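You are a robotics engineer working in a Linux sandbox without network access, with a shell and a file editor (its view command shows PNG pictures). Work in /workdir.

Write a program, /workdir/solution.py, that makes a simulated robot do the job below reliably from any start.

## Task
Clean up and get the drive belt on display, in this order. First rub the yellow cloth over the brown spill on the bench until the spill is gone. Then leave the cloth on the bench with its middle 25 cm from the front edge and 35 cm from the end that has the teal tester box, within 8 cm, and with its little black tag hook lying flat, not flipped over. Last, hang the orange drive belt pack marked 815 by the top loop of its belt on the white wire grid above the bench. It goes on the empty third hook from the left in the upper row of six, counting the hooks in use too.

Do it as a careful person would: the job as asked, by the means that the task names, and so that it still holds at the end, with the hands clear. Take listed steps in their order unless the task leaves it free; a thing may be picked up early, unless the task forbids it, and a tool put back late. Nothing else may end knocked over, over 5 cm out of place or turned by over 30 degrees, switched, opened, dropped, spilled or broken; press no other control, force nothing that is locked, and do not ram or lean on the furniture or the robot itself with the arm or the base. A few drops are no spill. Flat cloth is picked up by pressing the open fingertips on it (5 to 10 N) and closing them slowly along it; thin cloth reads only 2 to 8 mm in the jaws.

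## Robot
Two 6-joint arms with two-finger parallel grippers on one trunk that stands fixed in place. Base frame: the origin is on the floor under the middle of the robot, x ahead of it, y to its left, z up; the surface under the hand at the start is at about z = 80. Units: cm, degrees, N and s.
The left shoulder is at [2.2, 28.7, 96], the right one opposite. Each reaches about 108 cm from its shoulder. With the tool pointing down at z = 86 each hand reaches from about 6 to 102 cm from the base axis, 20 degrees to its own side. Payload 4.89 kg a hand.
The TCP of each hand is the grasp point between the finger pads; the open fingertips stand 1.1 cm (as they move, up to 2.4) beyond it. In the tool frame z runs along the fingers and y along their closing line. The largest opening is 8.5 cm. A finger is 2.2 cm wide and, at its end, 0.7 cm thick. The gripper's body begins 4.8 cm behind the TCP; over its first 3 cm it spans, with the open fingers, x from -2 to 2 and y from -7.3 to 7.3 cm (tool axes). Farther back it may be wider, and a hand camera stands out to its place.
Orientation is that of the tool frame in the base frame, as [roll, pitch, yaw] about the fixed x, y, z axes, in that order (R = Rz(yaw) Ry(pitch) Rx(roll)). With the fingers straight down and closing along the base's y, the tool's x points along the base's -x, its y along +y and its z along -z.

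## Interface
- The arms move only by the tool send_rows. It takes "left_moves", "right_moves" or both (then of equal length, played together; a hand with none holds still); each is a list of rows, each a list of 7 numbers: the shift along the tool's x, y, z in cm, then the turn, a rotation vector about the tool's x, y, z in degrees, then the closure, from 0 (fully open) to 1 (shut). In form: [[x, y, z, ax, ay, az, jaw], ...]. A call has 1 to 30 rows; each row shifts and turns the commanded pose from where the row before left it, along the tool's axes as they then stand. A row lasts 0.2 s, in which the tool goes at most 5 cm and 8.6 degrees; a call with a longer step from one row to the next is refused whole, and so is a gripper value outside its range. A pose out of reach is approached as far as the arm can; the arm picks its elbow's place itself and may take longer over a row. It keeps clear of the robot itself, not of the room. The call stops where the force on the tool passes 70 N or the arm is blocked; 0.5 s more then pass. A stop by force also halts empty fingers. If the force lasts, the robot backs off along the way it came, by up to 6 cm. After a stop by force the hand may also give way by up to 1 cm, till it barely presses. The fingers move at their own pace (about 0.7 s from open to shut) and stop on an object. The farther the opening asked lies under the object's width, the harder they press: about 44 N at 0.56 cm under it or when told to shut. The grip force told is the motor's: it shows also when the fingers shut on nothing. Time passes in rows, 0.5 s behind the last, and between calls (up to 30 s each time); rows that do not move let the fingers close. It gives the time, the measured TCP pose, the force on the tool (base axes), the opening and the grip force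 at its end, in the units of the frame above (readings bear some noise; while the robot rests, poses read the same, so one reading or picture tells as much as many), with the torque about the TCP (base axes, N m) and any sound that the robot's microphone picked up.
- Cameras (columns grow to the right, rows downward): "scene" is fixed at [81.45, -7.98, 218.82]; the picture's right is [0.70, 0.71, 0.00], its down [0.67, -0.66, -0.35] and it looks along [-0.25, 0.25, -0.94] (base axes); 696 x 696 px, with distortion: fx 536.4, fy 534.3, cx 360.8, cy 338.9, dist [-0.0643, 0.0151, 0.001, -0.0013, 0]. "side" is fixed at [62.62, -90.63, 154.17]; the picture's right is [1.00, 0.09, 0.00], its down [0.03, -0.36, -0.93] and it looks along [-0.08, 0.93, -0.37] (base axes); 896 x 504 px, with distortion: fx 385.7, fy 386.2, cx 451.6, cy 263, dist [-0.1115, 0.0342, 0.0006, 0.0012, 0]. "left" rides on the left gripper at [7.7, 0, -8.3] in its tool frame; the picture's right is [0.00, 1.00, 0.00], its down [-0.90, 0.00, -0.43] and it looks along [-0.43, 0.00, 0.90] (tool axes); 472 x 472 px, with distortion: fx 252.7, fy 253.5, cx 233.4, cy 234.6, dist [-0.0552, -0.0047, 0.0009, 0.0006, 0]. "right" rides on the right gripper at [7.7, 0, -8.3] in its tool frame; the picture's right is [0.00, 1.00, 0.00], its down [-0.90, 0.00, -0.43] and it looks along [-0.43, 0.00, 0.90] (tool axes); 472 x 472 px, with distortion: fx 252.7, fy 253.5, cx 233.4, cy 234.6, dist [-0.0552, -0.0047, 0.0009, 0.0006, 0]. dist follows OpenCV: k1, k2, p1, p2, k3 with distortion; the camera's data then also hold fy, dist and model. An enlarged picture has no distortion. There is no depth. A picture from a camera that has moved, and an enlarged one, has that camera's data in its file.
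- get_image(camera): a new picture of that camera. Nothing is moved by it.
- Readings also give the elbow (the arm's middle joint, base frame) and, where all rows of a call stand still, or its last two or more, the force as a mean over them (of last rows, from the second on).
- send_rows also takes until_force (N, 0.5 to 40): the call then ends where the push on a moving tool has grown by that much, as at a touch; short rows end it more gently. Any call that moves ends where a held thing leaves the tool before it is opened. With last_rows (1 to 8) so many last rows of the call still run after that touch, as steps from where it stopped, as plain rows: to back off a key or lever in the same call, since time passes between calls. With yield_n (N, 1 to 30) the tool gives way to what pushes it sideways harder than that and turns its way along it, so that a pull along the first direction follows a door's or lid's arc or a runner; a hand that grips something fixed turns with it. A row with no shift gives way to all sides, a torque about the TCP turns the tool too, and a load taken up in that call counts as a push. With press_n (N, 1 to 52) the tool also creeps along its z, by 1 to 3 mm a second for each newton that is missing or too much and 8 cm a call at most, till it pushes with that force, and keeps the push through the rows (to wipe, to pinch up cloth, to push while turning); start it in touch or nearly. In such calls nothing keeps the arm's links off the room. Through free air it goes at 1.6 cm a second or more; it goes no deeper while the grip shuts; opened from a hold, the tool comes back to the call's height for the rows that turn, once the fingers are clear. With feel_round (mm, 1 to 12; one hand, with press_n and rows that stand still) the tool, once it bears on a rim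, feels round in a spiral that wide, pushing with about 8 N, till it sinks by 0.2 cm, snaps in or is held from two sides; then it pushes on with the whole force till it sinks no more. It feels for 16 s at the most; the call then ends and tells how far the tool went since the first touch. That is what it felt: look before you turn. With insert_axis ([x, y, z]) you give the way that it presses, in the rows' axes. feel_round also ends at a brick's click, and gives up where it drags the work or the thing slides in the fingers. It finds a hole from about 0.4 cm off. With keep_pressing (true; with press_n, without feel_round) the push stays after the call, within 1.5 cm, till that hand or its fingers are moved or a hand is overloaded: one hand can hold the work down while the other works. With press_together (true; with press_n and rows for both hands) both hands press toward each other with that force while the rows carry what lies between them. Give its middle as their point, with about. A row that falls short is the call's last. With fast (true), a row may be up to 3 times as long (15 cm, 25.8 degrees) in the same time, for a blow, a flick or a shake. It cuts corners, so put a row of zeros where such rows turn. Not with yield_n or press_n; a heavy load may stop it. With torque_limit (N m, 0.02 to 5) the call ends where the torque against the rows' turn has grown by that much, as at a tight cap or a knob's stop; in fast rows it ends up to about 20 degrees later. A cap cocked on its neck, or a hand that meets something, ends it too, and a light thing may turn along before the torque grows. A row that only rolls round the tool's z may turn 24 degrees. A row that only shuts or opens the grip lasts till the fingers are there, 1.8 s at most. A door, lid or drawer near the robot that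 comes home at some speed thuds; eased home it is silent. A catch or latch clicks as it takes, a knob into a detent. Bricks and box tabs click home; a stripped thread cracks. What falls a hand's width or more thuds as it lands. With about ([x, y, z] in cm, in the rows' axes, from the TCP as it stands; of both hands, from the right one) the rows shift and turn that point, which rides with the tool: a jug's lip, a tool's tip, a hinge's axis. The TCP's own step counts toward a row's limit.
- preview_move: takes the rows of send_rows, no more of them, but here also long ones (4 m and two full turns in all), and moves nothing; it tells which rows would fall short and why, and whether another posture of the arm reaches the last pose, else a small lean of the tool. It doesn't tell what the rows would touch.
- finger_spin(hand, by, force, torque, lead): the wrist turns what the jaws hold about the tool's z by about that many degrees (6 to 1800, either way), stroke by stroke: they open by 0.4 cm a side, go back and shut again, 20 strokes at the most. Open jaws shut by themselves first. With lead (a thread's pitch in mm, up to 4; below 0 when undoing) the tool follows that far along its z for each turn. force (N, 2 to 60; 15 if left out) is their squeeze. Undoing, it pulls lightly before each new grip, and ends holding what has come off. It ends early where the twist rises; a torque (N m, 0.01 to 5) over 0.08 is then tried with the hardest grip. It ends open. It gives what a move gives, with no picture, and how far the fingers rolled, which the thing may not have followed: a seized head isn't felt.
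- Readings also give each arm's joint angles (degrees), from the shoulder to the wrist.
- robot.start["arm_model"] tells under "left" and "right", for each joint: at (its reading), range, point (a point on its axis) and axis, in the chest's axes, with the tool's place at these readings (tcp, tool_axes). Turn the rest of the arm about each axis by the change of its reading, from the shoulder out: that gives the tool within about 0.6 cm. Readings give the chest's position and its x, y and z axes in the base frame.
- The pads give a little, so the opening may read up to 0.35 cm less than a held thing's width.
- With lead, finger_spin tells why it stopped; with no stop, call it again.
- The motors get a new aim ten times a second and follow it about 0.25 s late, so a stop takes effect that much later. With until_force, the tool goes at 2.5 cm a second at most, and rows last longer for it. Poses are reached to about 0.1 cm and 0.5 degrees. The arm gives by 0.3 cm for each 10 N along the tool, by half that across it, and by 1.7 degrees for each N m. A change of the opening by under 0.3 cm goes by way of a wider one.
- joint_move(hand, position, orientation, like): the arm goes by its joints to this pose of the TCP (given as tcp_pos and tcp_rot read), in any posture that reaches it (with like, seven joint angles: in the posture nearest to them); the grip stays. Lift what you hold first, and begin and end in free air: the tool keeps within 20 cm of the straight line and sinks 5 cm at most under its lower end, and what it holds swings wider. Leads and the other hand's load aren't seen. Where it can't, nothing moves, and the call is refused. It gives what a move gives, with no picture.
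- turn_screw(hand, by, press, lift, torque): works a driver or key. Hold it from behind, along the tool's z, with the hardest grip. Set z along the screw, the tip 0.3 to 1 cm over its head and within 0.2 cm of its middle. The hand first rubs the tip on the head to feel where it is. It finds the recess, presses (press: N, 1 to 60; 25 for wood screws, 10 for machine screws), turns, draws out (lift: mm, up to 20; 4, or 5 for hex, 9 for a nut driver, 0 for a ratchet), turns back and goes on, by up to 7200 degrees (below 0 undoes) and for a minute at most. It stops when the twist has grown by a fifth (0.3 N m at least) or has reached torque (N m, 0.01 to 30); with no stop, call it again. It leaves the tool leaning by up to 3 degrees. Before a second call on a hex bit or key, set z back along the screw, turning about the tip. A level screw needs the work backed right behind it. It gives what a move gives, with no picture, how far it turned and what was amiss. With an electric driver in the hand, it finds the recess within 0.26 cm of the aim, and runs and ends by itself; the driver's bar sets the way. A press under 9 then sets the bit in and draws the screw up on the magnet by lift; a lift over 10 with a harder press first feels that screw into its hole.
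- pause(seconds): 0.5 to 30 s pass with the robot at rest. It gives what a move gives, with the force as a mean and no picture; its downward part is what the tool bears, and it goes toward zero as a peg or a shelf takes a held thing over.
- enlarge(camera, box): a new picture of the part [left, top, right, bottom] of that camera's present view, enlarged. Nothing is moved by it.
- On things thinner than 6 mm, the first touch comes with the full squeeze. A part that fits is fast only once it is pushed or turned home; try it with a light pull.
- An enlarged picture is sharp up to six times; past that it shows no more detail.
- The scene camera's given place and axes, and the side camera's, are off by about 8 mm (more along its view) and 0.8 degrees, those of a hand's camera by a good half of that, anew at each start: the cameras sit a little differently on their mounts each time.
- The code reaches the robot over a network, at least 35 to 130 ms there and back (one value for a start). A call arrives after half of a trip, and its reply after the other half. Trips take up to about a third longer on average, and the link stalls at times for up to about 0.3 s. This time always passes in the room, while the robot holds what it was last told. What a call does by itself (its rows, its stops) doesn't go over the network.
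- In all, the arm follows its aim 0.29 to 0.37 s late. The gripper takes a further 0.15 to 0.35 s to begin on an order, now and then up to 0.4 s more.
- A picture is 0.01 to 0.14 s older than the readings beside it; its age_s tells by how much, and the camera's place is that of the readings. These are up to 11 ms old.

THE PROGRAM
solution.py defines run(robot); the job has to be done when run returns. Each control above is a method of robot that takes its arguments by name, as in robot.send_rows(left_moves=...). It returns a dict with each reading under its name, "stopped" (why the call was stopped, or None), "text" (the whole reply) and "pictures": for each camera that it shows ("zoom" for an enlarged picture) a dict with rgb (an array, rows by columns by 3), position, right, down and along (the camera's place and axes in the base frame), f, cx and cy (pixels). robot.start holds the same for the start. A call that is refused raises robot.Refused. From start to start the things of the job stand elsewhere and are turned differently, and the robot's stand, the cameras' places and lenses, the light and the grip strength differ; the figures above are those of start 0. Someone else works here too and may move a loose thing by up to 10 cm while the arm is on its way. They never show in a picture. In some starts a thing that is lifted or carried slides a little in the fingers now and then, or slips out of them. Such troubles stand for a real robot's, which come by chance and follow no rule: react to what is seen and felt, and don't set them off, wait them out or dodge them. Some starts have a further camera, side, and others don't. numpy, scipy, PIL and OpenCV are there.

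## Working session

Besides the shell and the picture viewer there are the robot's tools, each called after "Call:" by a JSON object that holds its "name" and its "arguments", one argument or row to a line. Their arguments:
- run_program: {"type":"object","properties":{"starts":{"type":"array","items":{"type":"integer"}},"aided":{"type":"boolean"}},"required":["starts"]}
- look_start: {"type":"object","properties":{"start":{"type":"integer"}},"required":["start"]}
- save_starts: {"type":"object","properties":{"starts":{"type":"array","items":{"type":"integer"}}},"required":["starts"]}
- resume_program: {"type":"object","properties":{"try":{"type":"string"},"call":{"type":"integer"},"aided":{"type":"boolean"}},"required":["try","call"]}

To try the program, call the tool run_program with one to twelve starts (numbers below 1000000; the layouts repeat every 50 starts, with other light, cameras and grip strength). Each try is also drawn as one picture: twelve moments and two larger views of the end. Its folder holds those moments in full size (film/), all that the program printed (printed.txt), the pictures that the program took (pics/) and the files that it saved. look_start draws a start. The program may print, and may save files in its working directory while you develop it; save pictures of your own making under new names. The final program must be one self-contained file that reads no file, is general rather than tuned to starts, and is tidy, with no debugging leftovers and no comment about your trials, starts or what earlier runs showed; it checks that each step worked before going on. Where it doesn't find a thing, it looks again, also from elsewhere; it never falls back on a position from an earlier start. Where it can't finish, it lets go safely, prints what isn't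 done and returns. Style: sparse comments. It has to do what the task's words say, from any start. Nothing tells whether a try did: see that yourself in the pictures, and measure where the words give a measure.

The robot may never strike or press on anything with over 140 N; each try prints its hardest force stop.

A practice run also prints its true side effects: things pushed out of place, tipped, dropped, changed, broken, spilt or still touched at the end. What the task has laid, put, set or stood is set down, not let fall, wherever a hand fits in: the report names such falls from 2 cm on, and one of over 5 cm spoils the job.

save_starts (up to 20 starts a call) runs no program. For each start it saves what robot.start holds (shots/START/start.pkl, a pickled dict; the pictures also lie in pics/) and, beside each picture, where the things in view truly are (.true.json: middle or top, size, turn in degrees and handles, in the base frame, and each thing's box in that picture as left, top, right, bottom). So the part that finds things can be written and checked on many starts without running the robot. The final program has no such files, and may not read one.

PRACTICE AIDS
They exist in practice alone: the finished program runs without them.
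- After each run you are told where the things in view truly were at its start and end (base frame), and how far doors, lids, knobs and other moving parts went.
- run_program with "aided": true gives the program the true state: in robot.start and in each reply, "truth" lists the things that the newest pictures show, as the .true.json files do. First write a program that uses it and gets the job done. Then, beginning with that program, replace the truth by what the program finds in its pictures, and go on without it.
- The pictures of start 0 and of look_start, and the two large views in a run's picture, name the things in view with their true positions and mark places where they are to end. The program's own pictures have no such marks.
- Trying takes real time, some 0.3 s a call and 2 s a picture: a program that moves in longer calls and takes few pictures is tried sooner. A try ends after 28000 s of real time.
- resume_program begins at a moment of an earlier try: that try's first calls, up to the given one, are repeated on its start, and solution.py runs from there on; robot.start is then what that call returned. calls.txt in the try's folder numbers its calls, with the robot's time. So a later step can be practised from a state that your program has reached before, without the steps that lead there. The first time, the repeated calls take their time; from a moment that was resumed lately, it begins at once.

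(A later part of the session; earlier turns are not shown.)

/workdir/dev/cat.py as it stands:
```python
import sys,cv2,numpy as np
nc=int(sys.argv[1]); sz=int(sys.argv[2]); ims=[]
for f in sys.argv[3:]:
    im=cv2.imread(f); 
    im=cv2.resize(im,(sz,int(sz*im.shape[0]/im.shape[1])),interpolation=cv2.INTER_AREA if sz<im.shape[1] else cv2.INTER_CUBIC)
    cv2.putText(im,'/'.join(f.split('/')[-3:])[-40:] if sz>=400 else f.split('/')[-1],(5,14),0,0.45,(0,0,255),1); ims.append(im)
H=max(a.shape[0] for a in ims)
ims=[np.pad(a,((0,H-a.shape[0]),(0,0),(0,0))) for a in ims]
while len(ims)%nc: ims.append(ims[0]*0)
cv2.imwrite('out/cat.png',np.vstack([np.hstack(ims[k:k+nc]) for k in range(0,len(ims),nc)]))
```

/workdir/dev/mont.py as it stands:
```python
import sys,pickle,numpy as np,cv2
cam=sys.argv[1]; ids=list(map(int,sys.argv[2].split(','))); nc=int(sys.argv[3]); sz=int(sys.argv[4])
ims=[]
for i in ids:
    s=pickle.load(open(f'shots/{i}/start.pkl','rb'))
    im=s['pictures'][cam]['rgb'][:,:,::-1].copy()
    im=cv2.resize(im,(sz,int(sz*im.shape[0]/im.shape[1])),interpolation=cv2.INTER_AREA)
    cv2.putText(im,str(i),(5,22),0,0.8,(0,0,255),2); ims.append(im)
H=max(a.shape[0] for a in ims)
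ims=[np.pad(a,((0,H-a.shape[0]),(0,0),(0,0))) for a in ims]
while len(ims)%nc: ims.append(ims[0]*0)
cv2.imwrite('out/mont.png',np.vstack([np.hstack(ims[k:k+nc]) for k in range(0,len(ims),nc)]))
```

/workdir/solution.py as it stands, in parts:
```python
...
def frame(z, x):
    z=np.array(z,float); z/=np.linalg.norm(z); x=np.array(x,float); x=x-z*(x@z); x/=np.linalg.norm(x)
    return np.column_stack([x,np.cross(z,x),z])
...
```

View /workdir/out/cat.png

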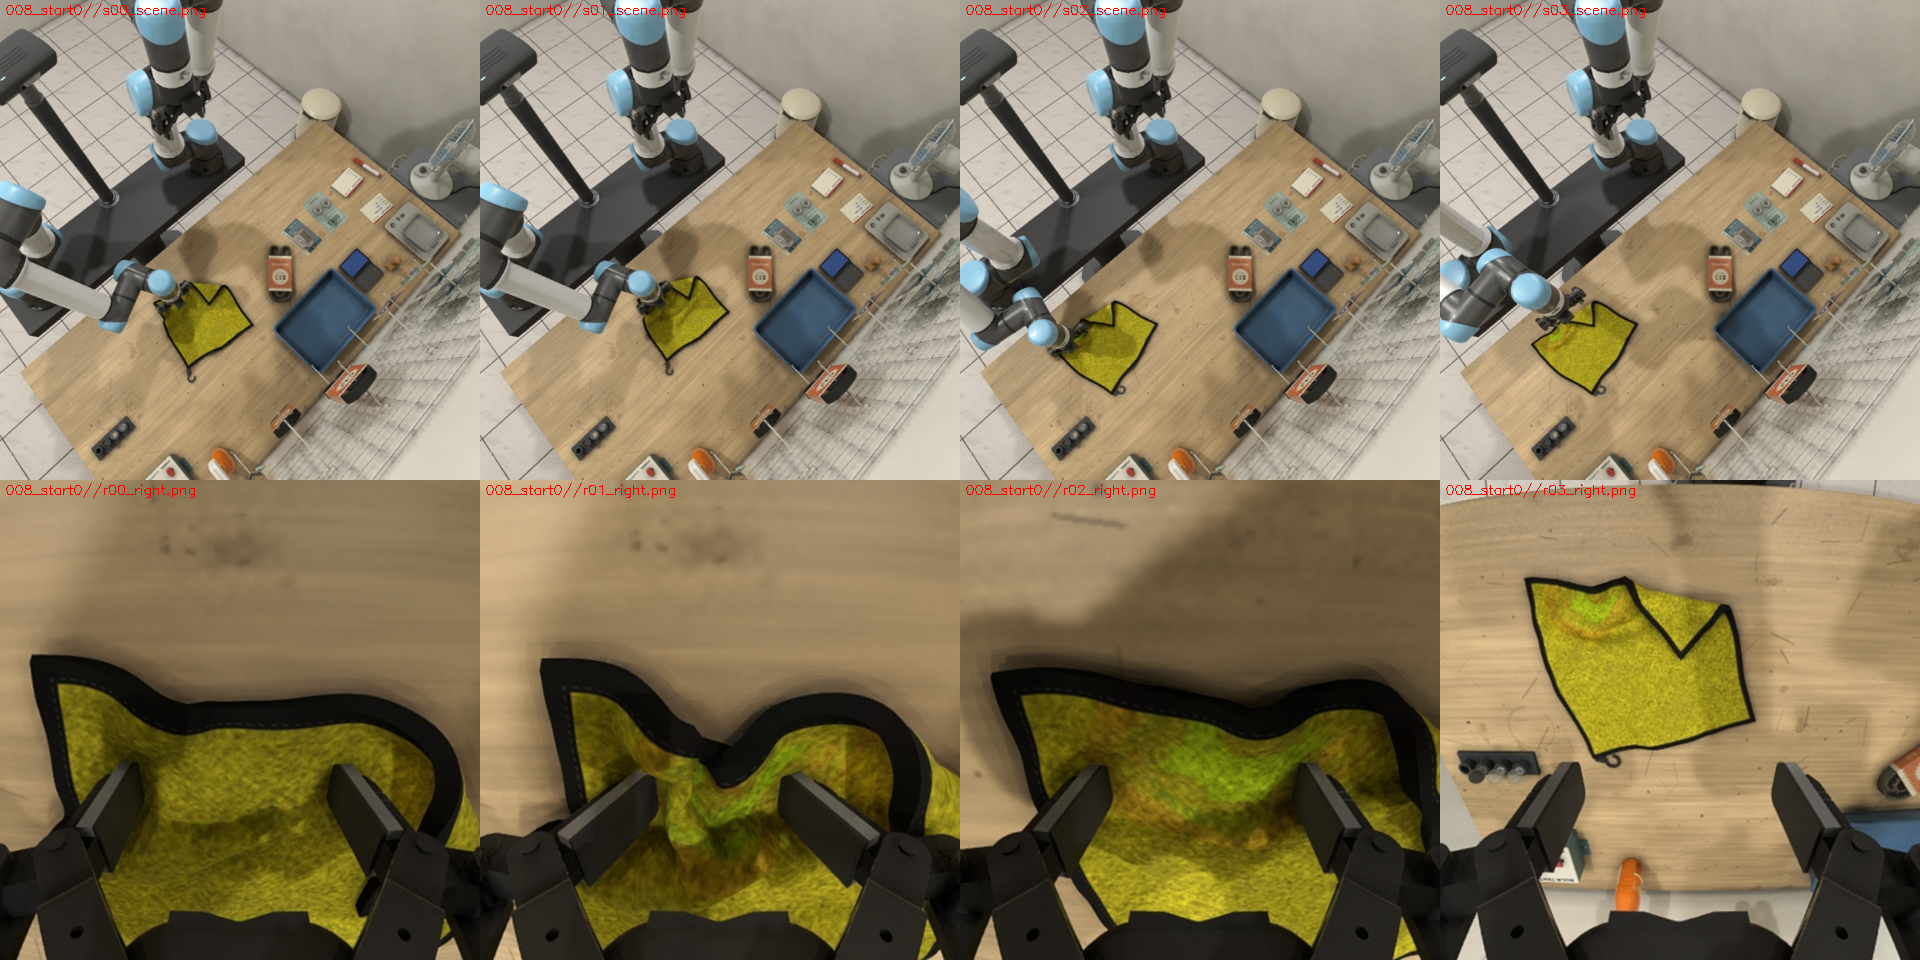

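```bash
cd /workdir; python3 dev/mont.py right $(seq -s, 0 39) 8 240
```

```text
(no output)
```

View /workdir/out/mont.png

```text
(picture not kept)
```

```bash
cd /workdir; python3 - <<'E'
import pickle,numpy as np
for i in range(50):
    s=pickle.load(open(f'shots/{i}/start.pkl','rb'))
    L=s['pictures']['left'];R=s['pictures']['right']
    if i<14 or s['left_tcp_pos'][2]>124 or s['right_tcp_pos'][2]>124: print(i,s['left_tcp_pos'],s['right_tcp_pos'],L['rgb'].shape,L['f'],L['cx'],L['cy'],R['f'],L['dist'][:2],np.round(L['position']-s['left_tcp_pos'],1),L['along'],s['pictures']['scene']['position'])
E
```

```text
0 [33.16, 20.18, 149.96] [51.27, -28.2, 122.94] (472, 472, 3) 252.7 233.4 234.6 252.7 [-0.0552 -0.0047] [-7.7  0.   8.3] [ 0.4302 -0.0022 -0.9027] [ 81.45  -7.98 218.82]
1 [51.28, 28.19, 122.95] [51.27, -28.18, 122.95] (472, 472, 3) 252.7 233.4 234.6 252.7 [-0.0552 -0.0047] [-7.6 -0.   8.2] [ 0.4309 -0.0013 -0.9024] [ 80.04   6.11 219.12]
2 [51.27, 28.2, 122.93] [51.27, -28.18, 122.94] (472, 472, 3) 252.7 233.4 234.6 252.7 [-0.0552 -0.0047] [-7.7 -0.1  8.3] [ 0.4299  0.001  -0.9029] [ 92.28  17.25 214.19]
3 [51.28, 28.19, 122.93] [51.27, -28.2, 122.93] (472, 472, 3) 252.7 233.4 234.6 252.7 [-0.0552 -0.0047] [-7.8  0.1  8.3] [ 0.4307  0.0013 -0.9024] [ 24.24 -17.24 212.47]
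4 [51.27, 28.22, 122.95] [51.29, -28.2, 122.94] (472, 472, 3) 252.7 233.4 234.6 252.7 [-0.0552 -0.0047] [-7.7 -0.1  8.3] [ 0.4311 -0.0015 -0.9023] [ 45.97  -7.7  219.9 ]
5 [51.28, 28.19, 122.95] [51.24, -28.21, 122.95] (472, 472, 3) 252.7 233.4 234.6 252.7 [-0.0552 -0.0047] [-7.8  0.   8.3] [ 4.308e-01  4.000e-04 -9.024e-01] [ 24.89  -1.66 213.45]
6 [51.28, 28.2, 122.96] [51.25, -28.2, 122.95] (472, 472, 3) 252.7 233.4 234.6 252.7 [-0.0552 -0.0047] [-7.6  0.   8.3] [ 4.317e-01 -1.000e-04 -9.020e-01] [ 85.76  20.1  213.82]
7 [51.28, 28.2, 122.94] [51.25, -28.2, 122.93] (472, 472, 3) 252.7 233.4 234.6 252.7 [-0.0552 -0.0047] [-7.8 -0.   8.3] [ 4.317e-01 -5.000e-04 -9.020e-01] [ 87.19   0.26 214.63]
8 [34.12, 18.49, 149.89] [51.23, -28.18, 122.94] (472, 472, 3) 252.7 233.4 234.6 252.7 [-0.0552 -0.0047] [-7.7  0.1  8.2] [ 4.316e-01 -4.000e-04 -9.021e-01] [ 67.72 -11.32 219.43]
9 [51.29, 28.21, 122.95] [51.23, -28.2, 122.94] (472, 472, 3) 252.7 233.4 234.6 252.7 [-0.0552 -0.0047] [-7.6 -0.   8.3] [ 0.4318 -0.0012 -0.902 ] [ 81.86  -2.11 217.43]
10 [51.28, 28.19, 122.94] [51.28, -28.2, 122.93] (472, 472, 3) 252.7 233.4 234.6 252.7 [-0.0552 -0.0047] [-7.7 -0.   8.3] [ 4.297e-01  5.000e-04 -9.030e-01] [ 65.35  15.86 218.82]
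11 [51.25, 28.19, 122.99] [51.29, -28.19, 122.94] (472, 472, 3) 252.7 233.4 234.6 252.7 [-0.0552 -0.0047] [-7.7 -0.   8.3] [ 0.4318  0.0012 -0.902 ] [ 84.14   7.11 216.55]
12 [51.27, 28.2, 122.95] [51.27, -28.22, 122.96] (472, 472, 3) 252.7 233.4 234.6 252.7 [-0.0552 -0.0047] [-7.6  0.   8.3] [ 0.429  -0.0012 -0.9033] [ 39.14   0.63 217.92]
13 [34.0, 18.66, 149.93] [51.27, -28.21, 122.94] (472, 472, 3) 252.7 233.4 234.6 252.7 [-0.0552 -0.0047] [-7.7  0.   8.3] [ 4.312e-01 -3.000e-04 -9.023e-01] [ 85.86  -1.37 216.15]
14 [34.05, 18.6, 149.87] [51.27, -28.18, 122.93] (472, 472, 3) 252.7 233.4 234.6 252.7 [-0.0552 -0.0047] [-7.7  0.   8.3] [ 4.317e-01 -4.000e-04 -9.020e-01] [ 87.06  12.34 217.61]
23 [51.3, 28.18, 122.95] [33.76, -19.13, 149.94] (472, 472, 3) 252.7 233.4 234.6 252.7 [-0.0552 -0.0047] [-7.7 -0.1  8.3] [ 4.303e-01  2.000e-04 -9.027e-01] [ 89.61 -13.79 216.39]
25 [33.09, 20.24, 149.94] [51.26, -28.21, 122.94] (472, 472, 3) 252.7 233.4 234.6 252.7 [-0.0552 -0.0047] [-7.7  0.   8.3] [ 0.4298 -0.     -0.9029] [ 79.51 -13.37 217.56]
28 [33.05, 20.3, 149.94] [51.29, -28.19, 122.93] (472, 472, 3) 252.7 233.4 234.6 252.7 [-0.0552 -0.0047] [-7.6  0.   8.3] [ 4.310e-01  3.000e-04 -9.023e-01] [ 88.     2.32 217.77]
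32 [33.44, 19.68, 149.93] [51.29, -28.19, 122.96] (472, 472, 3) 252.7 233.4 234.6 252.7 [-0.0552 -0.0047] [-7.7  0.   8.3] [ 0.4303  0.     -0.9026] [ 96.21   0.47 215.52]
35 [32.54, 21.11, 149.9] [51.25, -28.21, 122.95] (472, 472, 3) 252.7 233.4 234.6 252.7 [-0.0552 -0.0047] [-7.7 -0.   8.3] [ 4.318e-01 -8.000e-04 -9.020e-01] [ 87.52  -4.56 214.6 ]
36 [31.14, 23.13, 149.95] [51.27, -28.19, 122.95] (472, 472, 3) 252.7 233.4 234.6 252.7 [-0.0552 -0.0047] [-7.7  0.   8.3] [ 0.4297  0.0015 -0.903 ] [ 7.3810e+01 -5.0000e-02  2.1905e+02]
37 [33.18, 20.09, 149.93] [51.29, -28.19, 122.96] (472, 472, 3) 252.7 233.4 234.6 252.7 [-0.0552 -0.0047] [-7.6  0.   8.3] [ 4.305e-01  2.000e-04 -9.026e-01] [ 75.12   3.68 219.23]
39 [51.32, 28.17, 122.97] [33.67, -19.27, 149.94] (472, 472, 3) 252.7 233.4 234.6 252.7 [-0.0552 -0.0047] [-7.7  0.   8.2] [ 4.324e-01  1.000e-04 -9.017e-01] [ 54.49 -12.95 218.61]
40 [31.74, 22.34, 149.95] [51.27, -28.19, 122.94] (472, 472, 3) 252.7 233.4 234.6 252.7 [-0.0552 -0.0047] [-7.7  0.   8.3] [ 0.4325 -0.0015 -0.9016] [ 61.45  35.43 216.8 ]
42 [33.27, 19.93, 149.93] [51.23, -28.22, 122.94] (472, 472, 3) 252.7 233.4 234.6 252.7 [-0.0552 -0.0047] [-7.7 -0.   8.3] [ 4.296e-01 -2.000e-04 -9.030e-01] [ 90.76  24.93 212.61]
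45 [33.86, 18.94, 149.91] [51.28, -28.2, 122.95] (472, 472, 3) 252.7 233.4 234.6 252.7 [-0.0552 -0.0047] [-7.7  0.   8.3] [ 0.4306  0.001  -0.9025] [ 80.56  19.52 216.62]
48 [33.18, 20.12, 149.93] [51.28, -28.2, 122.96] (472, 472, 3) 252.7 233.4 234.6 252.7 [-0.0552 -0.0047] [-7.7 -0.1  8.2] [ 4.303e-01 -5.000e-04 -9.027e-01] [ 44.09   2.6  219.74]
49 [33.13, 20.16, 149.91] [51.28, -28.2, 122.95] (472, 472, 3) 252.7 233.4 234.6 252.7 [-0.0552 -0.0047] [-7.6  0.   8.3] [ 0.4297  0.001  -0.9029] [ 83.73  -5.93 217.37]
```

```bash
cd /workdir; mkdir -p src; cat > src/10_core.py <<'E'
"""Wipe the spill with the cloth, leave the cloth at its place, hang the drive belt pack.

Lengths are in cm, angles in degrees, positions in the base frame.
"""
import cv2
import numpy as np
from scipy import ndimage
from scipy.optimize import least_squares
from scipy.spatial.transform import Rotation

X, Y, Z = np.eye(3)


class Unfinished(Exception):
    """A step could not be done."""


# ---------------------------------------------------------------- geometry

def unit(v):
    v = np.asarray(v, float)
    return v / np.linalg.norm(v, axis=-1, keepdims=True)


def turn(vector):
    return Rotation.from_rotvec(np.asarray(vector, float), degrees=True).as_matrix()


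def turn_vector(matrix):
    return Rotation.from_matrix(matrix).as_rotvec(degrees=True)


def wrap(angle):
    return (angle + 180) % 360 - 180


def at_height(xy, z):
    return np.array([xy[0], xy[1], z], float)


DOWN = turn(180 * Y)


class View:
    """A picture and its camera. The columns of `axes` are right, down and along."""

    def __init__(self, picture, mount_error=np.zeros(6)):
        self.picture = picture
        self.rgb = picture["rgb"]
        told = np.column_stack([picture["right"], picture["down"], picture["along"]])
        self.axes = told @ turn(mount_error[3:])
        self.position = picture["position"] + told @ mount_error[:3]
        self.focal = np.array([picture["f"], picture.get("fy", picture["f"])], float)
        self.centre = np.array([picture["cx"], picture["cy"]], float)
        self.dist = np.array(picture.get("dist", np.zeros(5)), float)

    def normalised(self, points):
        local = (np.asarray(points) - self.position) @ self.axes
        return local[..., :2] / np.maximum(local[..., 2:], 1e-3)

    def project(self, points):
        x, y = np.moveaxis(np.clip(self.normalised(points), -1.3, 1.3), -1, 0)
        k1, k2, p1, p2, k3 = self.dist
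        r2 = x * x + y * y
        gain = 1 + r2 * (k1 + r2 * (k2 + r2 * k3))
        bent = np.stack([x * gain + 2 * p1 * x * y + p2 * (r2 + 2 * x * x),
                         y * gain + p1 * (r2 + 2 * y * y) + 2 * p2 * x * y], -1)
        return bent * self.focal + self.centre

    def sample(self, image, points):
        pixels = self.project(points).astype(np.float32)
        return cv2.remap(image, pixels[..., 0], pixels[..., 1], cv2.INTER_LINEAR,
                         borderMode=cv2.BORDER_REPLICATE)

    def inside(self, points):
        pixels = self.project(points)
        return ((pixels > 1) & (pixels < np.array(self.rgb.shape[1::-1]) - 2)).all(-1)

    def shows(self, points):
        """Inside the picture and clear of the camera's own open fingers."""
        x, y = np.moveaxis(self.normalised(points), -1, 0)
        return self.inside(points) & ((y < 0.06) | ((np.abs(x) < 0.26) & (y < 0.55)))


class Sheet:
    """A pixel raster on a plane: the first two columns of `axes` give its columns and rows."""

    def __init__(self, origin, axes, span_u, span_v, scale):
        self.origin, self.axes, self.scale = np.asarray(origin, float), axes, scale
        self.corner = np.array([span_u[0], span_v[0]], float)
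        self.uv = np.stack(np.meshgrid(np.arange(*span_u, 1 / scale),
                                       np.arange(*span_v, 1 / scale)), -1)
        self.points = self.origin + self.uv @ axes[:, :2].T

    def local(self, pixels):
        return self.corner + np.asarray(pixels, float) / self.scale

    def place(self, pixels):
        return self.origin + self.local(pixels) @ self.axes[:, :2].T

    def look(self, view):
        return view.sample(view.rgb, self.points), view.shows(self.points)


def level_sheet(middle, half, scale):
    return Sheet(middle, np.eye(3), (-half, half), (-half, half), scale)


# ---------------------------------------------------------------- arms

class Arm:
    def __init__(self, robot, side):
        self.robot, self.side = robot, side
        self.sign = 1 if side == "left" else -1
        self.reply = robot.start
        self.jaw = 0.0
        self.mount_error = np.zeros(6)
        camera = View(robot.start["pictures"][side])
        position, axes = self.pose()
        self.camera_position = axes.T @ (camera.position - position)
        self.camera_axes = turn(turn_vector(axes.T @ camera.axes))

    def read(self, name):
        return np.array(self.reply[f"{self.side}_{name}"], float)

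    def pose(self):
        angles = self.read("tcp_rot")
        return self.read("tcp_pos"), Rotation.from_euler("xyz", angles, degrees=True).as_matrix()

    def send(self, rows, **options):
        """Play rows; True if they ran to their end."""
        for first in range(0, len(rows), 30):
            moves = {f"{self.side}_moves": rows[first:first + 30]}
            self.reply = self.robot.send_rows(**moves, **options)
            if self.reply["stopped"]:
                return False
        return True

    def rows(self, poses, step=4.5, swing=8.0):
        """Rows that lead from the present pose through the given ones."""
        position, axes = self.pose()
        rows = []
        for goal, goal_axes in poses:
            shift, rotation = goal - position, turn_vector(axes.T @ goal_axes)
            count = int(np.ceil(max(np.linalg.norm(shift) / step,
                                    np.linalg.norm(rotation) / swing, 1)))
            for _ in range(count):
                rows.append([*(axes.T @ shift / count).tolist(), *(rotation / count).tolist(),
                             self.jaw])
                axes = axes @ turn(rotation / count)
            position = goal
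        return rows

    def still(self, count):
        return [[0, 0, 0, 0, 0, 0, self.jaw]] * count

    def move(self, position, axes=None, step=4.5, swing=8.0, settle=0, **options):
        axes = self.pose()[1] if axes is None else axes
        rows = self.rows([(np.asarray(position, float), axes)], step, swing)
        return self.send(rows + self.still(settle), **options)

    def camera_pose(self, eye, target, picture_down):
        """The tool pose that puts the camera at `eye`, looking at `target`."""
        along = unit(np.asarray(target, float) - eye)
        right = unit(np.cross(picture_down, along))
        axes = np.column_stack([right, np.cross(along, right), along]) @ self.camera_axes.T
        return eye - axes @ self.camera_position, axes

    def look(self):
        self.reply = self.robot.get_image(camera=self.side)
        return View(self.reply["pictures"][self.side], self.mount_error)

    def look_from(self, eye, target, picture_down=X):
        self.move(*self.camera_pose(eye, target, picture_down), settle=2)
        return self.look()

    def zoom(self, target, radius):
        """An enlarged picture of the ball round `target`."""
        told = self.robot.start["pictures"][self.side]
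        position, axes = self.pose()
        right, down, along = (axes @ self.camera_axes).T
        view = View(dict(told, position=position + axes @ self.camera_position,
                         right=right, down=down, along=along), self.mount_error)
        size = np.array(view.rgb.shape[1::-1])
        half = np.clip(view.focal[0] * radius / np.linalg.norm(target - view.position), 40, 200)
        middle = np.clip(view.project(target), half, size - half)
        box = [int(v) for v in (*(middle - half), *(middle + half))]
        self.reply = self.robot.enlarge(camera=self.side, box=box)
        return View(self.reply["pictures"]["zoom"], self.mount_error)
E
cat > dev/tail_collect.py <<'E'

import pickle, time
def run(robot):
    T={t['name']:t for t in robot.start['truth']}
    L,R=Arm(robot,'left'),Arm(robot,'right')
    D={'truth':T}
    def keep(name,v,arm):
        D.setdefault(name,[]).append(v.picture)
        t=[l[:150] for l in arm.reply['text'].split('\n') if 'reach' in l]
        print(name,arm.read('tcp_pos'),arm.read('joint angles'),t or '')
    for arm in (R,L):
        arm.move([45,42*arm.sign,118],DOWN)
    for arm in (R,L):
        s=arm.sign
        keep('over'+arm.side,arm.look_from(np.array([52,28*s,142.]),[62,28*s,80]),arm)
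        spot=np.array([60,28*s,80.])
        for off,yaw in (([-22,0,28],0),([-6,-16,30],65),([4,0,30],0),([-6,16,30],-65)):
            keep('cal'+arm.side,arm.look_from(spot+off,spot,turn(yaw*Z)@X),arm)
        arm.move([45,42*s,118],DOWN)
    c=np.array(T['815 drive belt pack']['centre']); yaw=wrap(T['815 drive belt pack']['yaw']+90); yaw=np.clip(yaw,-150,150); up=turn(yaw*Z)@X
    L.move(c+[0,0,25],turn(yaw/2*Z)@DOWN)
    keep('pack',L.look_from(c+[0,0,28],c+2*up,up),L)
    keep('pack',L.zoom(c,13),L)
    L.move(c-8.3*up+[0,0,7],turn(yaw*Z)@DOWN,settle=2)
    L.jaw=0.6; L.send(L.still(3)); print(L.read('finger_gap'))
    keep('pack',L.look(),L)
    L.jaw=0
    L.move([50,25,110],turn(yaw/2*Z)@DOWN)
    L.move([50,25,115],DOWN)
    hook=np.array(T['third upper bench hook']['top']); wall=hook[0]+7; 
    for eye,at in (([wall-52,38,122],[wall,28,150]),([wall-50,18,116],[wall,15,150]),([wall-52,0,124],[wall,5,150]),([wall-52,15,134],[wall,15,150])):
        keep('grid',L.look_from(np.array(eye,float),at,Z),L)
    tip=hook-[6,0,0]
    for off in ([-20,0,-14],[-20,12,-6]):
        L.move(*L.camera_pose(tip+off,tip+[0,0,2],Z),settle=2); keep('hookL',L.zoom(tip+[3,0,0],7),L)
    L.move([50,40,120],DOWN)
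    for off in ([-24,-18,-12],[-18,-24,-3]):
        R.move(*R.camera_pose(tip+off,tip+[0,0,2],Z),settle=2); keep('hookR',R.zoom(tip+[3,0,0],7),R)
    R.move([45,-42,118],DOWN)
    pickle.dump(D,open('data.pkl','wb'))
E
cat src/10_core.py dev/tail_collect.py > solution.py
```

```text
(no output)
```

Call:
{"name": "run_program", "arguments": {
  "starts": [0,8,27],
  "aided": true
}}

```text
start 0: the program crashed; ended at 7 s after 4 calls; force stops 0; side effects: none; picture: runs/009_start0/film.png
truly, at the start (base frame, cm): microfibre cloth middle [69.0, -11.0, 80.5]; bench top top [65.0, 15.0, 80.0], turned -180.0 degrees; 815 drive belt pack middle [63.9, 28.1, 81.1], turned -136.0 degrees; third upper bench hook top [98.0, 22.5, 143.0], turned -90.0 degrees
truly, at the end (base frame, cm): microfibre cloth middle [69.0, -11.0, 80.5]; bench top top [65.0, 15.0, 80.0], turned -180.0 degrees; 815 drive belt pack middle [63.9, 28.1, 81.1], turned -136.0 degrees; third upper bench hook top [98.0, 22.5, 143.0], turned -90.0 degrees; front brake pad pack middle [59.2, 45.7, 80.5], turned -87.0 degrees; hand grip pack middle [99.0, -22.5, 133.7], turned -90.0 degrees; bearing pack middle [58.4, 60.9, 80.6], turned -93.0 degrees
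Traceback (most recent call last):
  File "solution.py", line 204, in run
    keep('over'+arm.side,arm.look_from(np.array([52,28*s,142.]),[62,28*s,80]),arm)
    ~~~~^^^^^^^^^^^^^^^^^^^^^^^^^^^^^^^^^^^^^^^^^^^^^^^^^^^^^^^^^^^^^^^^^^^^^^^^^^
  File "solution.py", line 199, in keep
    print(name,arm.read('tcp_pos'),arm.read('joint angles'),t or '')
               ~~~~~~~~^^^^^^^^^^^
  File "solution.py", line 124, in read
    return np.array(self.reply[f"{self.side}_{name}"], float)
                    ~~~~~~~~~~^^^^^^^^^^^^^^^^^^^^^^^
KeyError: 'right_tcp_pos'

start 8: the program crashed; ended at 7 s after 4 calls; force stops 0; side effects: none; picture: runs/009_start8/film.png
truly, at the start (base frame, cm): microfibre cloth middle [74.0, -6.0, 80.5]; bench top top [70.0, 20.0, 80.0], turned -180.0 degrees; 815 drive belt pack middle [66.1, 25.5, 81.1], turned -172.0 degrees; third upper bench hook top [103.0, 27.5, 143.0], turned -90.0 degrees
truly, at the end (base frame, cm): microfibre cloth middle [74.0, -6.0, 80.5]; bench top top [70.0, 20.0, 80.0], turned -180.0 degrees; 815 drive belt pack middle [66.1, 25.5, 81.1], turned -172.0 degrees; third upper bench hook top [103.0, 27.5, 143.0], turned -90.0 degrees; front brake pad pack middle [63.0, 50.7, 80.5], turned -87.0 degrees
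Traceback (most recent call last):
  File "solution.py", line 204, in run
    keep('over'+arm.side,arm.look_from(np.array([52,28*s,142.]),[62,28*s,80]),arm)
    ~~~~^^^^^^^^^^^^^^^^^^^^^^^^^^^^^^^^^^^^^^^^^^^^^^^^^^^^^^^^^^^^^^^^^^^^^^^^^^
  File "solution.py", line 199, in keep
    print(name,arm.read('tcp_pos'),arm.read('joint angles'),t or '')
               ~~~~~~~~^^^^^^^^^^^
  File "solution.py", line 124, in read
    return np.array(self.reply[f"{self.side}_{name}"], float)
                    ~~~~~~~~~~^^^^^^^^^^^^^^^^^^^^^^^
KeyError: 'right_tcp_pos'

start 27: the program crashed; ended at 6 s after 4 calls; force stops 0; side effects: none; picture: runs/009_start27/film.png
truly, at the start (base frame, cm): microfibre cloth middle [79.0, -11.0, 80.5]; bench top top [75.0, 15.0, 80.0], turned -180.0 degrees; 815 drive belt pack middle [65.2, 31.0, 81.1], turned -94.0 degrees; third upper bench hook top [108.0, 22.5, 143.0], turned -90.0 degrees
truly, at the end (base frame, cm): microfibre cloth middle [79.0, -11.0, 80.5]; bench top top [75.0, 15.0, 80.0], turned -180.0 degrees; 815 drive belt pack middle [65.2, 31.0, 81.1], turned -94.0 degrees; third upper bench hook top [108.0, 22.5, 143.0], turned -90.0 degrees; front brake pad pack middle [63.6, 45.7, 80.5], turned -87.0 degrees
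Traceback (most recent call last):
  File "solution.py", line 204, in run
    keep('over'+arm.side,arm.look_from(np.array([52,28*s,142.]),[62,28*s,80]),arm)
    ~~~~^^^^^^^^^^^^^^^^^^^^^^^^^^^^^^^^^^^^^^^^^^^^^^^^^^^^^^^^^^^^^^^^^^^^^^^^^^
  File "solution.py", line 199, in keep
    print(name,arm.read('tcp_pos'),arm.read('joint angles'),t or '')
               ~~~~~~~~^^^^^^^^^^^
  File "solution.py", line 124, in read
    return np.array(self.reply[f"{self.side}_{name}"], float)
                    ~~~~~~~~~~^^^^^^^^^^^^^^^^^^^^^^^
KeyError: 'right_tcp_pos'
```

```bash
cd /workdir; ls runs; d=$(ls -d runs/*/ | tail -1); python3 dev/cat.py 6 320 $(ls $d/pics/*.png | grep -v 000_)
```

```text
002_start1
005_start0
006_start0
007_start0
008_start0
009_start0
009_start27
009_start8
```

View /workdir/out/cat.png

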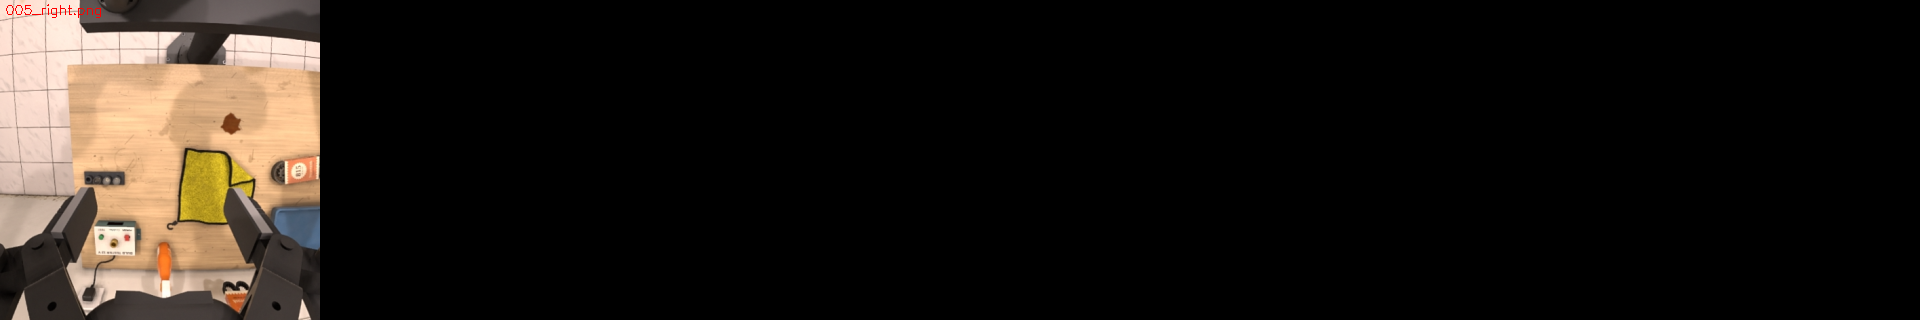

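```bash
cd /workdir; python3 - <<'E'
s=open('src/10_core.py').read()
s=s.replace('''        self.reply = self.robot.get_image(camera=self.side)
        return View(self.reply["pictures"][self.side], self.mount_error)''','''        reply = self.robot.get_image(camera=self.side)
        return View(reply["pictures"][self.side], self.mount_error)''')
s=s.replace('''        self.reply = self.robot.enlarge(camera=self.side, box=box)
        return View(self.reply["pictures"]["zoom"], self.mount_error)''','''        reply = self.robot.enlarge(camera=self.side, box=box)
        return View(reply["pictures"]["zoom"], self.mount_error)''')
open('src/10_core.py','w').write(s)
E
cat src/10_core.py dev/tail_collect.py > solution.py
```

```text
(no output)
```

Call:
{"name": "run_program", "arguments": {
  "starts": [0,8,27],
  "aided": true
}}

```text
start 0: the program ran to its end; ended at 79 s after 51 calls; force stops 0; side effects: none; picture: runs/010_start0/film.png
truly, at the start (base frame, cm): microfibre cloth middle [69.0, -11.0, 80.5]; bench top top [65.0, 15.0, 80.0], turned -180.0 degrees; 815 drive belt pack middle [63.9, 28.1, 81.1], turned -136.0 degrees; third upper bench hook top [98.0, 22.5, 143.0], turned -90.0 degrees
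truly, at the end (base frame, cm): microfibre cloth middle [69.0, -11.0, 80.5]; bench top top [65.0, 15.0, 80.0], turned -180.0 degrees; 815 drive belt pack middle [63.9, 28.1, 81.1], turned -136.0 degrees; third upper bench hook top [98.0, 22.5, 143.0], turned -90.0 degrees; indicator bulb middle [65.0, -47.6, 83.2], turned -180.0 degrees; indicator bulb middle [65.0, -51.1, 83.2], turned -180.0 degrees; front brake pad pack middle [59.2, 45.7, 80.5], turned -87.0 degrees; blackened bulb middle [65.0, -54.6, 83.2], turned -180.0 degrees; bulb rack middle [65.0, -53.0, 81.2], turned 180.0 degrees
truly, parts that move: sundries drawer slides from 0 (shut) to 330 (open) mm: 0 at the start, 0 to 0 on the way, 0 at the end; tester power switch turns from -12 (shut) to 12 (open) degrees: -12 at the start, -12 to -12 on the way, -12 at the end; test button slides from 0 (shut) to 4 (open) mm: -0 at the start, -0 to -0 on the way, -0 at the end; degreaser spray bottle trigger turns from 0 (shut) to 20 (open) degrees: -0 at the start, -0 to -0 on the way, -0 at the end
overright [ 57.12 -27.59 131.78] [ 1.  23.1  0.  31.4 38.1 89.9  0.9] 
calright [ 47.57 -28.04 101.79] [  0.7 -13.4   0.  124.5 123.6  89.9   0.7] 
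calright [ 57.1  -36.5  102.27] [-11.3   3.    0.  104.5 106.1  85.3 -76.1] 
calright [ 65.77 -27.89  98.79] [ 0.5 37.5  0.  60.1 64.5 89.7  0.8] 
calright [ 57.27 -19.57 102.47] [ 11.6  10.4   0.   95.9 105.   94.2  76.5] 
overleft [ 57.31  28.02 131.77] [ 0.7 22.9  0.  31.8 38.7 90.1  0.6] 
calleft [ 47.1   27.93 101.45] [  1.2 -13.6   0.  125.1 123.8  90.4   1.2] 
calleft [ 57.13  19.62 102.38] [ 11.8  10.5   0.   95.8 104.6  94.6  76.8] 
calleft [66.02 28.04 98.98] [ 0.5 37.7  0.  59.5 64.3 89.8  0.5] 
calleft [ 57.19  36.5  102.31] [-11.1   3.2   0.  104.2 105.9  85.7 -76.1] 
pack [66.59 25.31 98.4 ] [  8.   30.2   0.   72.9  86.4 102.8 -36.1] 
pack [66.59 25.31 98.4 ] [  8.   30.2   0.   72.9  86.4 102.8 -36.1] 
3.35
pack [58.24 34.36 88.28] [ -6.2  14.5   0.  114.5 128.9  90.3 -52.4] 
grid [ 60.72  36.48 129.95] [-23.7  -7.7   0.  127.  212.5  55.5   2.1] 
grid [ 62.09  17.49 124.94] [ 15.8  12.7   0.  118.7 230.  102.1  -1.8] 
grid [ 60.99   0.89 131.76] [ 40.   21.3   0.   90.2 203.2 135.7  -1.3] 
grid [ 62.23  15.05 140.17] [ 21.4  -0.7   0.   97.5 177.8 111.4   3.4] 
hookL [ 78.45  22.46 138.4 ] [  7.   22.    0.   86.1 211.3  96.7  -1.5] 
hookL [ 79.69  29.7  143.64] [-14.5  14.2   0.   76.7 171.3  45.3  -6.6] 
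hookR [ 74.51   9.58 138.45] [ 24.3  29.6   0.   66.6 185.5  77.2  -0.2] 
hookR [ 80.1   6.6 145.3] [ 14.9  36.6   0.   34.8 141.2  53.1 -12.1]

start 8: the program ran to its end; ended at 81 s after 51 calls; force stops 0; side effects: none; picture: runs/010_start8/film.png
truly, at the start (base frame, cm): microfibre cloth middle [74.0, -6.0, 80.5]; bench top top [70.0, 20.0, 80.0], turned -180.0 degrees; 815 drive belt pack middle [66.1, 25.5, 81.1], turned -172.0 degrees; third upper bench hook top [103.0, 27.5, 143.0], turned -90.0 degrees
truly, at the end (base frame, cm): microfibre cloth middle [74.0, -6.0, 80.5]; bench top top [70.0, 20.0, 80.0], turned -180.0 degrees; 815 drive belt pack middle [66.1, 25.5, 81.1], turned -172.0 degrees; third upper bench hook top [103.0, 27.5, 143.0], turned -90.0 degrees; indicator bulb middle [70.0, -42.6, 83.2], turned -180.0 degrees; indicator bulb middle [70.0, -46.1, 83.2], turned -180.0 degrees; front brake pad pack middle [63.0, 50.7, 80.5], turned -87.0 degrees; blackened bulb middle [70.0, -49.6, 83.2], turned -180.0 degrees
truly, parts that move: sundries drawer slides from 0 (shut) to 330 (open) mm: 0 at the start, 0 to 0 on the way, 0 at the end; tester power switch turns from -12 (shut) to 12 (open) degrees: -12 at the start, -12 to -12 on the way, -12 at the end; test button slides from 0 (shut) to 4 (open) mm: -0 at the start, -0 to -0 on the way, -0 at the end
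overright [ 57.15 -27.85 131.87] [ 0.8 23.2  0.  31.2 37.9 90.1  0.8] 
calright [ 47.05 -28.13 101.67] [  0.8 -14.2   0.  125.3 123.8  90.2   1. ] 
calright [ 57.37 -36.33 102.17] [-11.    3.4   0.  104.3 106.4  85.3 -75.8] 
calright [ 65.81 -27.81  98.97] [ 0.7 37.7  0.  59.5 64.  89.9  0.6] 
calright [ 57.11 -19.69 102.22] [ 11.7  10.3   0.   96.3 105.2  94.5  76.7] 
overleft [ 57.3   28.08 131.67] [ 0.6 23.   0.  31.8 38.5 90.2  0.6] 
calleft [ 47.49  27.8  102.07] [  1.2 -13.5   0.  124.1 123.1  90.1   1.1] 
calleft [ 56.98  19.61 102.28] [ 11.9  10.2   0.   96.4 105.2  94.8  76.9] 
calleft [65.99 27.82 98.7 ] [ 0.5 37.8  0.  59.8 64.6 89.3  0.4] 
calleft [ 57.    36.25 102.53] [-10.9   2.9   0.  104.3 105.8  85.5 -76.3] 
pack [66.31 21.69 98.59] [ 13.9  27.    0.   79.7  98.3 109.9 -66.4] 
pack [66.31 21.69 98.59] [ 13.9  27.    0.   79.7  98.3 109.9 -66.4] 
3.38
pack [64.79 33.44 88.3 ] [ -4.7  22.2   0.  103.6 125.8  90.1 -86.6] 
grid [ 65.94  36.58 129.81] [-2.050e+01  2.000e-01  0.000e+00  1.198e+02  2.125e+02  5.840e+01
  1.100e+00] 
grid [ 66.77  17.54 125.05] [ 14.   17.5   0.  112.2 228.7 100.5  -1.7] 
grid [ 66.51   0.73 132.18] [ 36.4  25.4   0.   83.3 199.9 131.9  -0.7] 
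grid [ 67.01  14.61 140.  ] [ 19.6   4.9   0.   91.9 177.9 109.4   2.8] 
hookL [ 83.24  27.57 138.44] [  1.1  26.    0.   80.4 209.7  91.1  -0.5] 
hookL [ 85.    34.81 143.52] [-18.4  22.4   0.   65.9 168.3  40.8  -7.5] 
hookR [ 79.78  14.77 137.93] [ 26.5  41.6   0.   47.7 178.5  79.5  -0.2] 
hookR [ 84.22  11.96 143.99] [ 18.9  55.5   0.    3.7 133.1  59.2  -8.6] ['right hand out of reach, approached as far as the arm can: row 3 (row 3: joint 3 at its end (1 is at the shoulder); short by 1.3 cm and 3.0 degrees)']

start 27: the program ran to its end; ended at 79 s after 51 calls; force stops 0; side effects: none; picture: runs/010_start27/film.png
truly, at the start (base frame, cm): microfibre cloth middle [79.0, -11.0, 80.5]; bench top top [75.0, 15.0, 80.0], turned -180.0 degrees; 815 drive belt pack middle [65.2, 31.0, 81.1], turned -94.0 degrees; third upper bench hook top [108.0, 22.5, 143.0], turned -90.0 degrees
truly, at the end (base frame, cm): microfibre cloth middle [79.0, -11.0, 80.5]; bench top top [75.0, 15.0, 80.0], turned -180.0 degrees; 815 drive belt pack middle [65.2, 31.0, 81.1], turned -94.0 degrees; third upper bench hook top [108.0, 22.5, 143.0], turned -90.0 degrees; front brake pad pack middle [63.6, 45.7, 80.5], turned -87.0 degrees
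truly, parts that move: sundries drawer slides from 0 (shut) to 330 (open) mm: 0 at the start, 0 to 0 on the way, 0 at the end; tester power switch turns from -12 (shut) to 12 (open) degrees: -12 at the start, -12 to -12 on the way, -12 at the end; test button slides from 0 (shut) to 4 (open) mm: -0 at the start, -0 to -0 on the way, -0 at the end; degreaser spray bottle trigger turns from 0 (shut) to 20 (open) degrees: -0 at the start, -0 to -0 on the way, -0 at the end; plugs drawer slides from 0 (shut) to 330 (open) mm: 0 at the start, 0 to 0 on the way, 0 at the end; brakes drawer slides from 0 (shut) to 330 (open) mm: 0 at the start, 0 to 0 on the way, 0 at the end
overright [ 57.26 -28.04 131.96] [ 0.6 23.7  0.  30.3 37.3 90.1  0.6] 
calright [ 47.15 -27.95 101.83] [  1.  -14.    0.  125.  123.7  90.2   1.3] 
calright [ 57.49 -36.49 102.26] [-11.1   3.7   0.  103.7 105.8  85.4 -76.1] 
calright [ 65.73 -28.16  98.79] [ 0.4 37.4  0.  60.3 64.6 90.   0.4] 
calright [ 57.38 -19.55 102.47] [ 11.6  10.5   0.   95.8 105.1  94.2  76.5] 
overleft [ 56.98  27.87 131.87] [ 0.9 23.1  0.  31.3 37.8 90.3  1. ] 
calleft [ 47.33  27.81 101.4 ] [  1.1 -13.5   0.  125.2 124.6  90.    1.1] 
calleft [ 57.49  19.71 102.37] [ 11.7  10.9   0.   95.3 104.4  94.7  76.6] 
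calleft [65.89 27.97 98.75] [ 0.5 37.6  0.  60.  64.7 89.7  0.1] 
calleft [ 57.18  36.24 102.35] [-10.8   3.2   0.  104.1 105.9  85.7 -75.5] 
pack [69.45 30.42 98.63] [-1.  34.2  0.  65.1 78.2 91.7 -4.9] 
pack [69.45 30.42 98.63] [-1.  34.2  0.  65.1 78.2 91.7 -4.9] 
3.42
pack [56.81 31.49 88.01] [ -3.3  13.6   0.  116.3 130.   90.   -7.5] 
grid [ 70.93  36.44 130.17] [-17.5   6.8   0.  112.1 211.4  61.9   1.1] 
grid [ 71.74  17.53 124.95] [ 12.4  22.4   0.  105.1 226.2  98.5  -1.3] 
grid [ 71.44   0.64 131.87] [ 33.8  30.2   0.   76.5 198.  129.5  -1.1] 
grid [ 72.04  15.05 140.35] [ 17.1  10.3   0.   85.3 176.9 106.9   2.6] 
hookL [ 88.38  22.67 138.2 ] [  5.8  34.9   0.   66.7 204.6  95.9  -1.7] 
hookL [ 89.84  29.75 143.83] [-12.3  29.9   0.   54.3 165.1  47.1  -6.3] 
hookR [ 84.85   9.09 138.68] [2.060e+01 4.350e+01 0.000e+00 4.340e+01 1.761e+02 7.390e+01 1.000e-01] 
hookR [ 88.34   7.27 142.91] [ 15.   58.    0.    2.2 136.6  57.6  -7.9] ['right hand out of reach, approached as far as the arm can: row 3 (row 3: joint 3 at its end (1 is at the shoulder); short by 2.7 cm and 7.0 degrees)']
```

```bash
cd /workdir; d=$(ls -d runs/*/ | tail -1); python3 dev/cat.py 6 320 $(ls $d/pics/*.png | grep -v 000_)
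```

```text
(no output)
```

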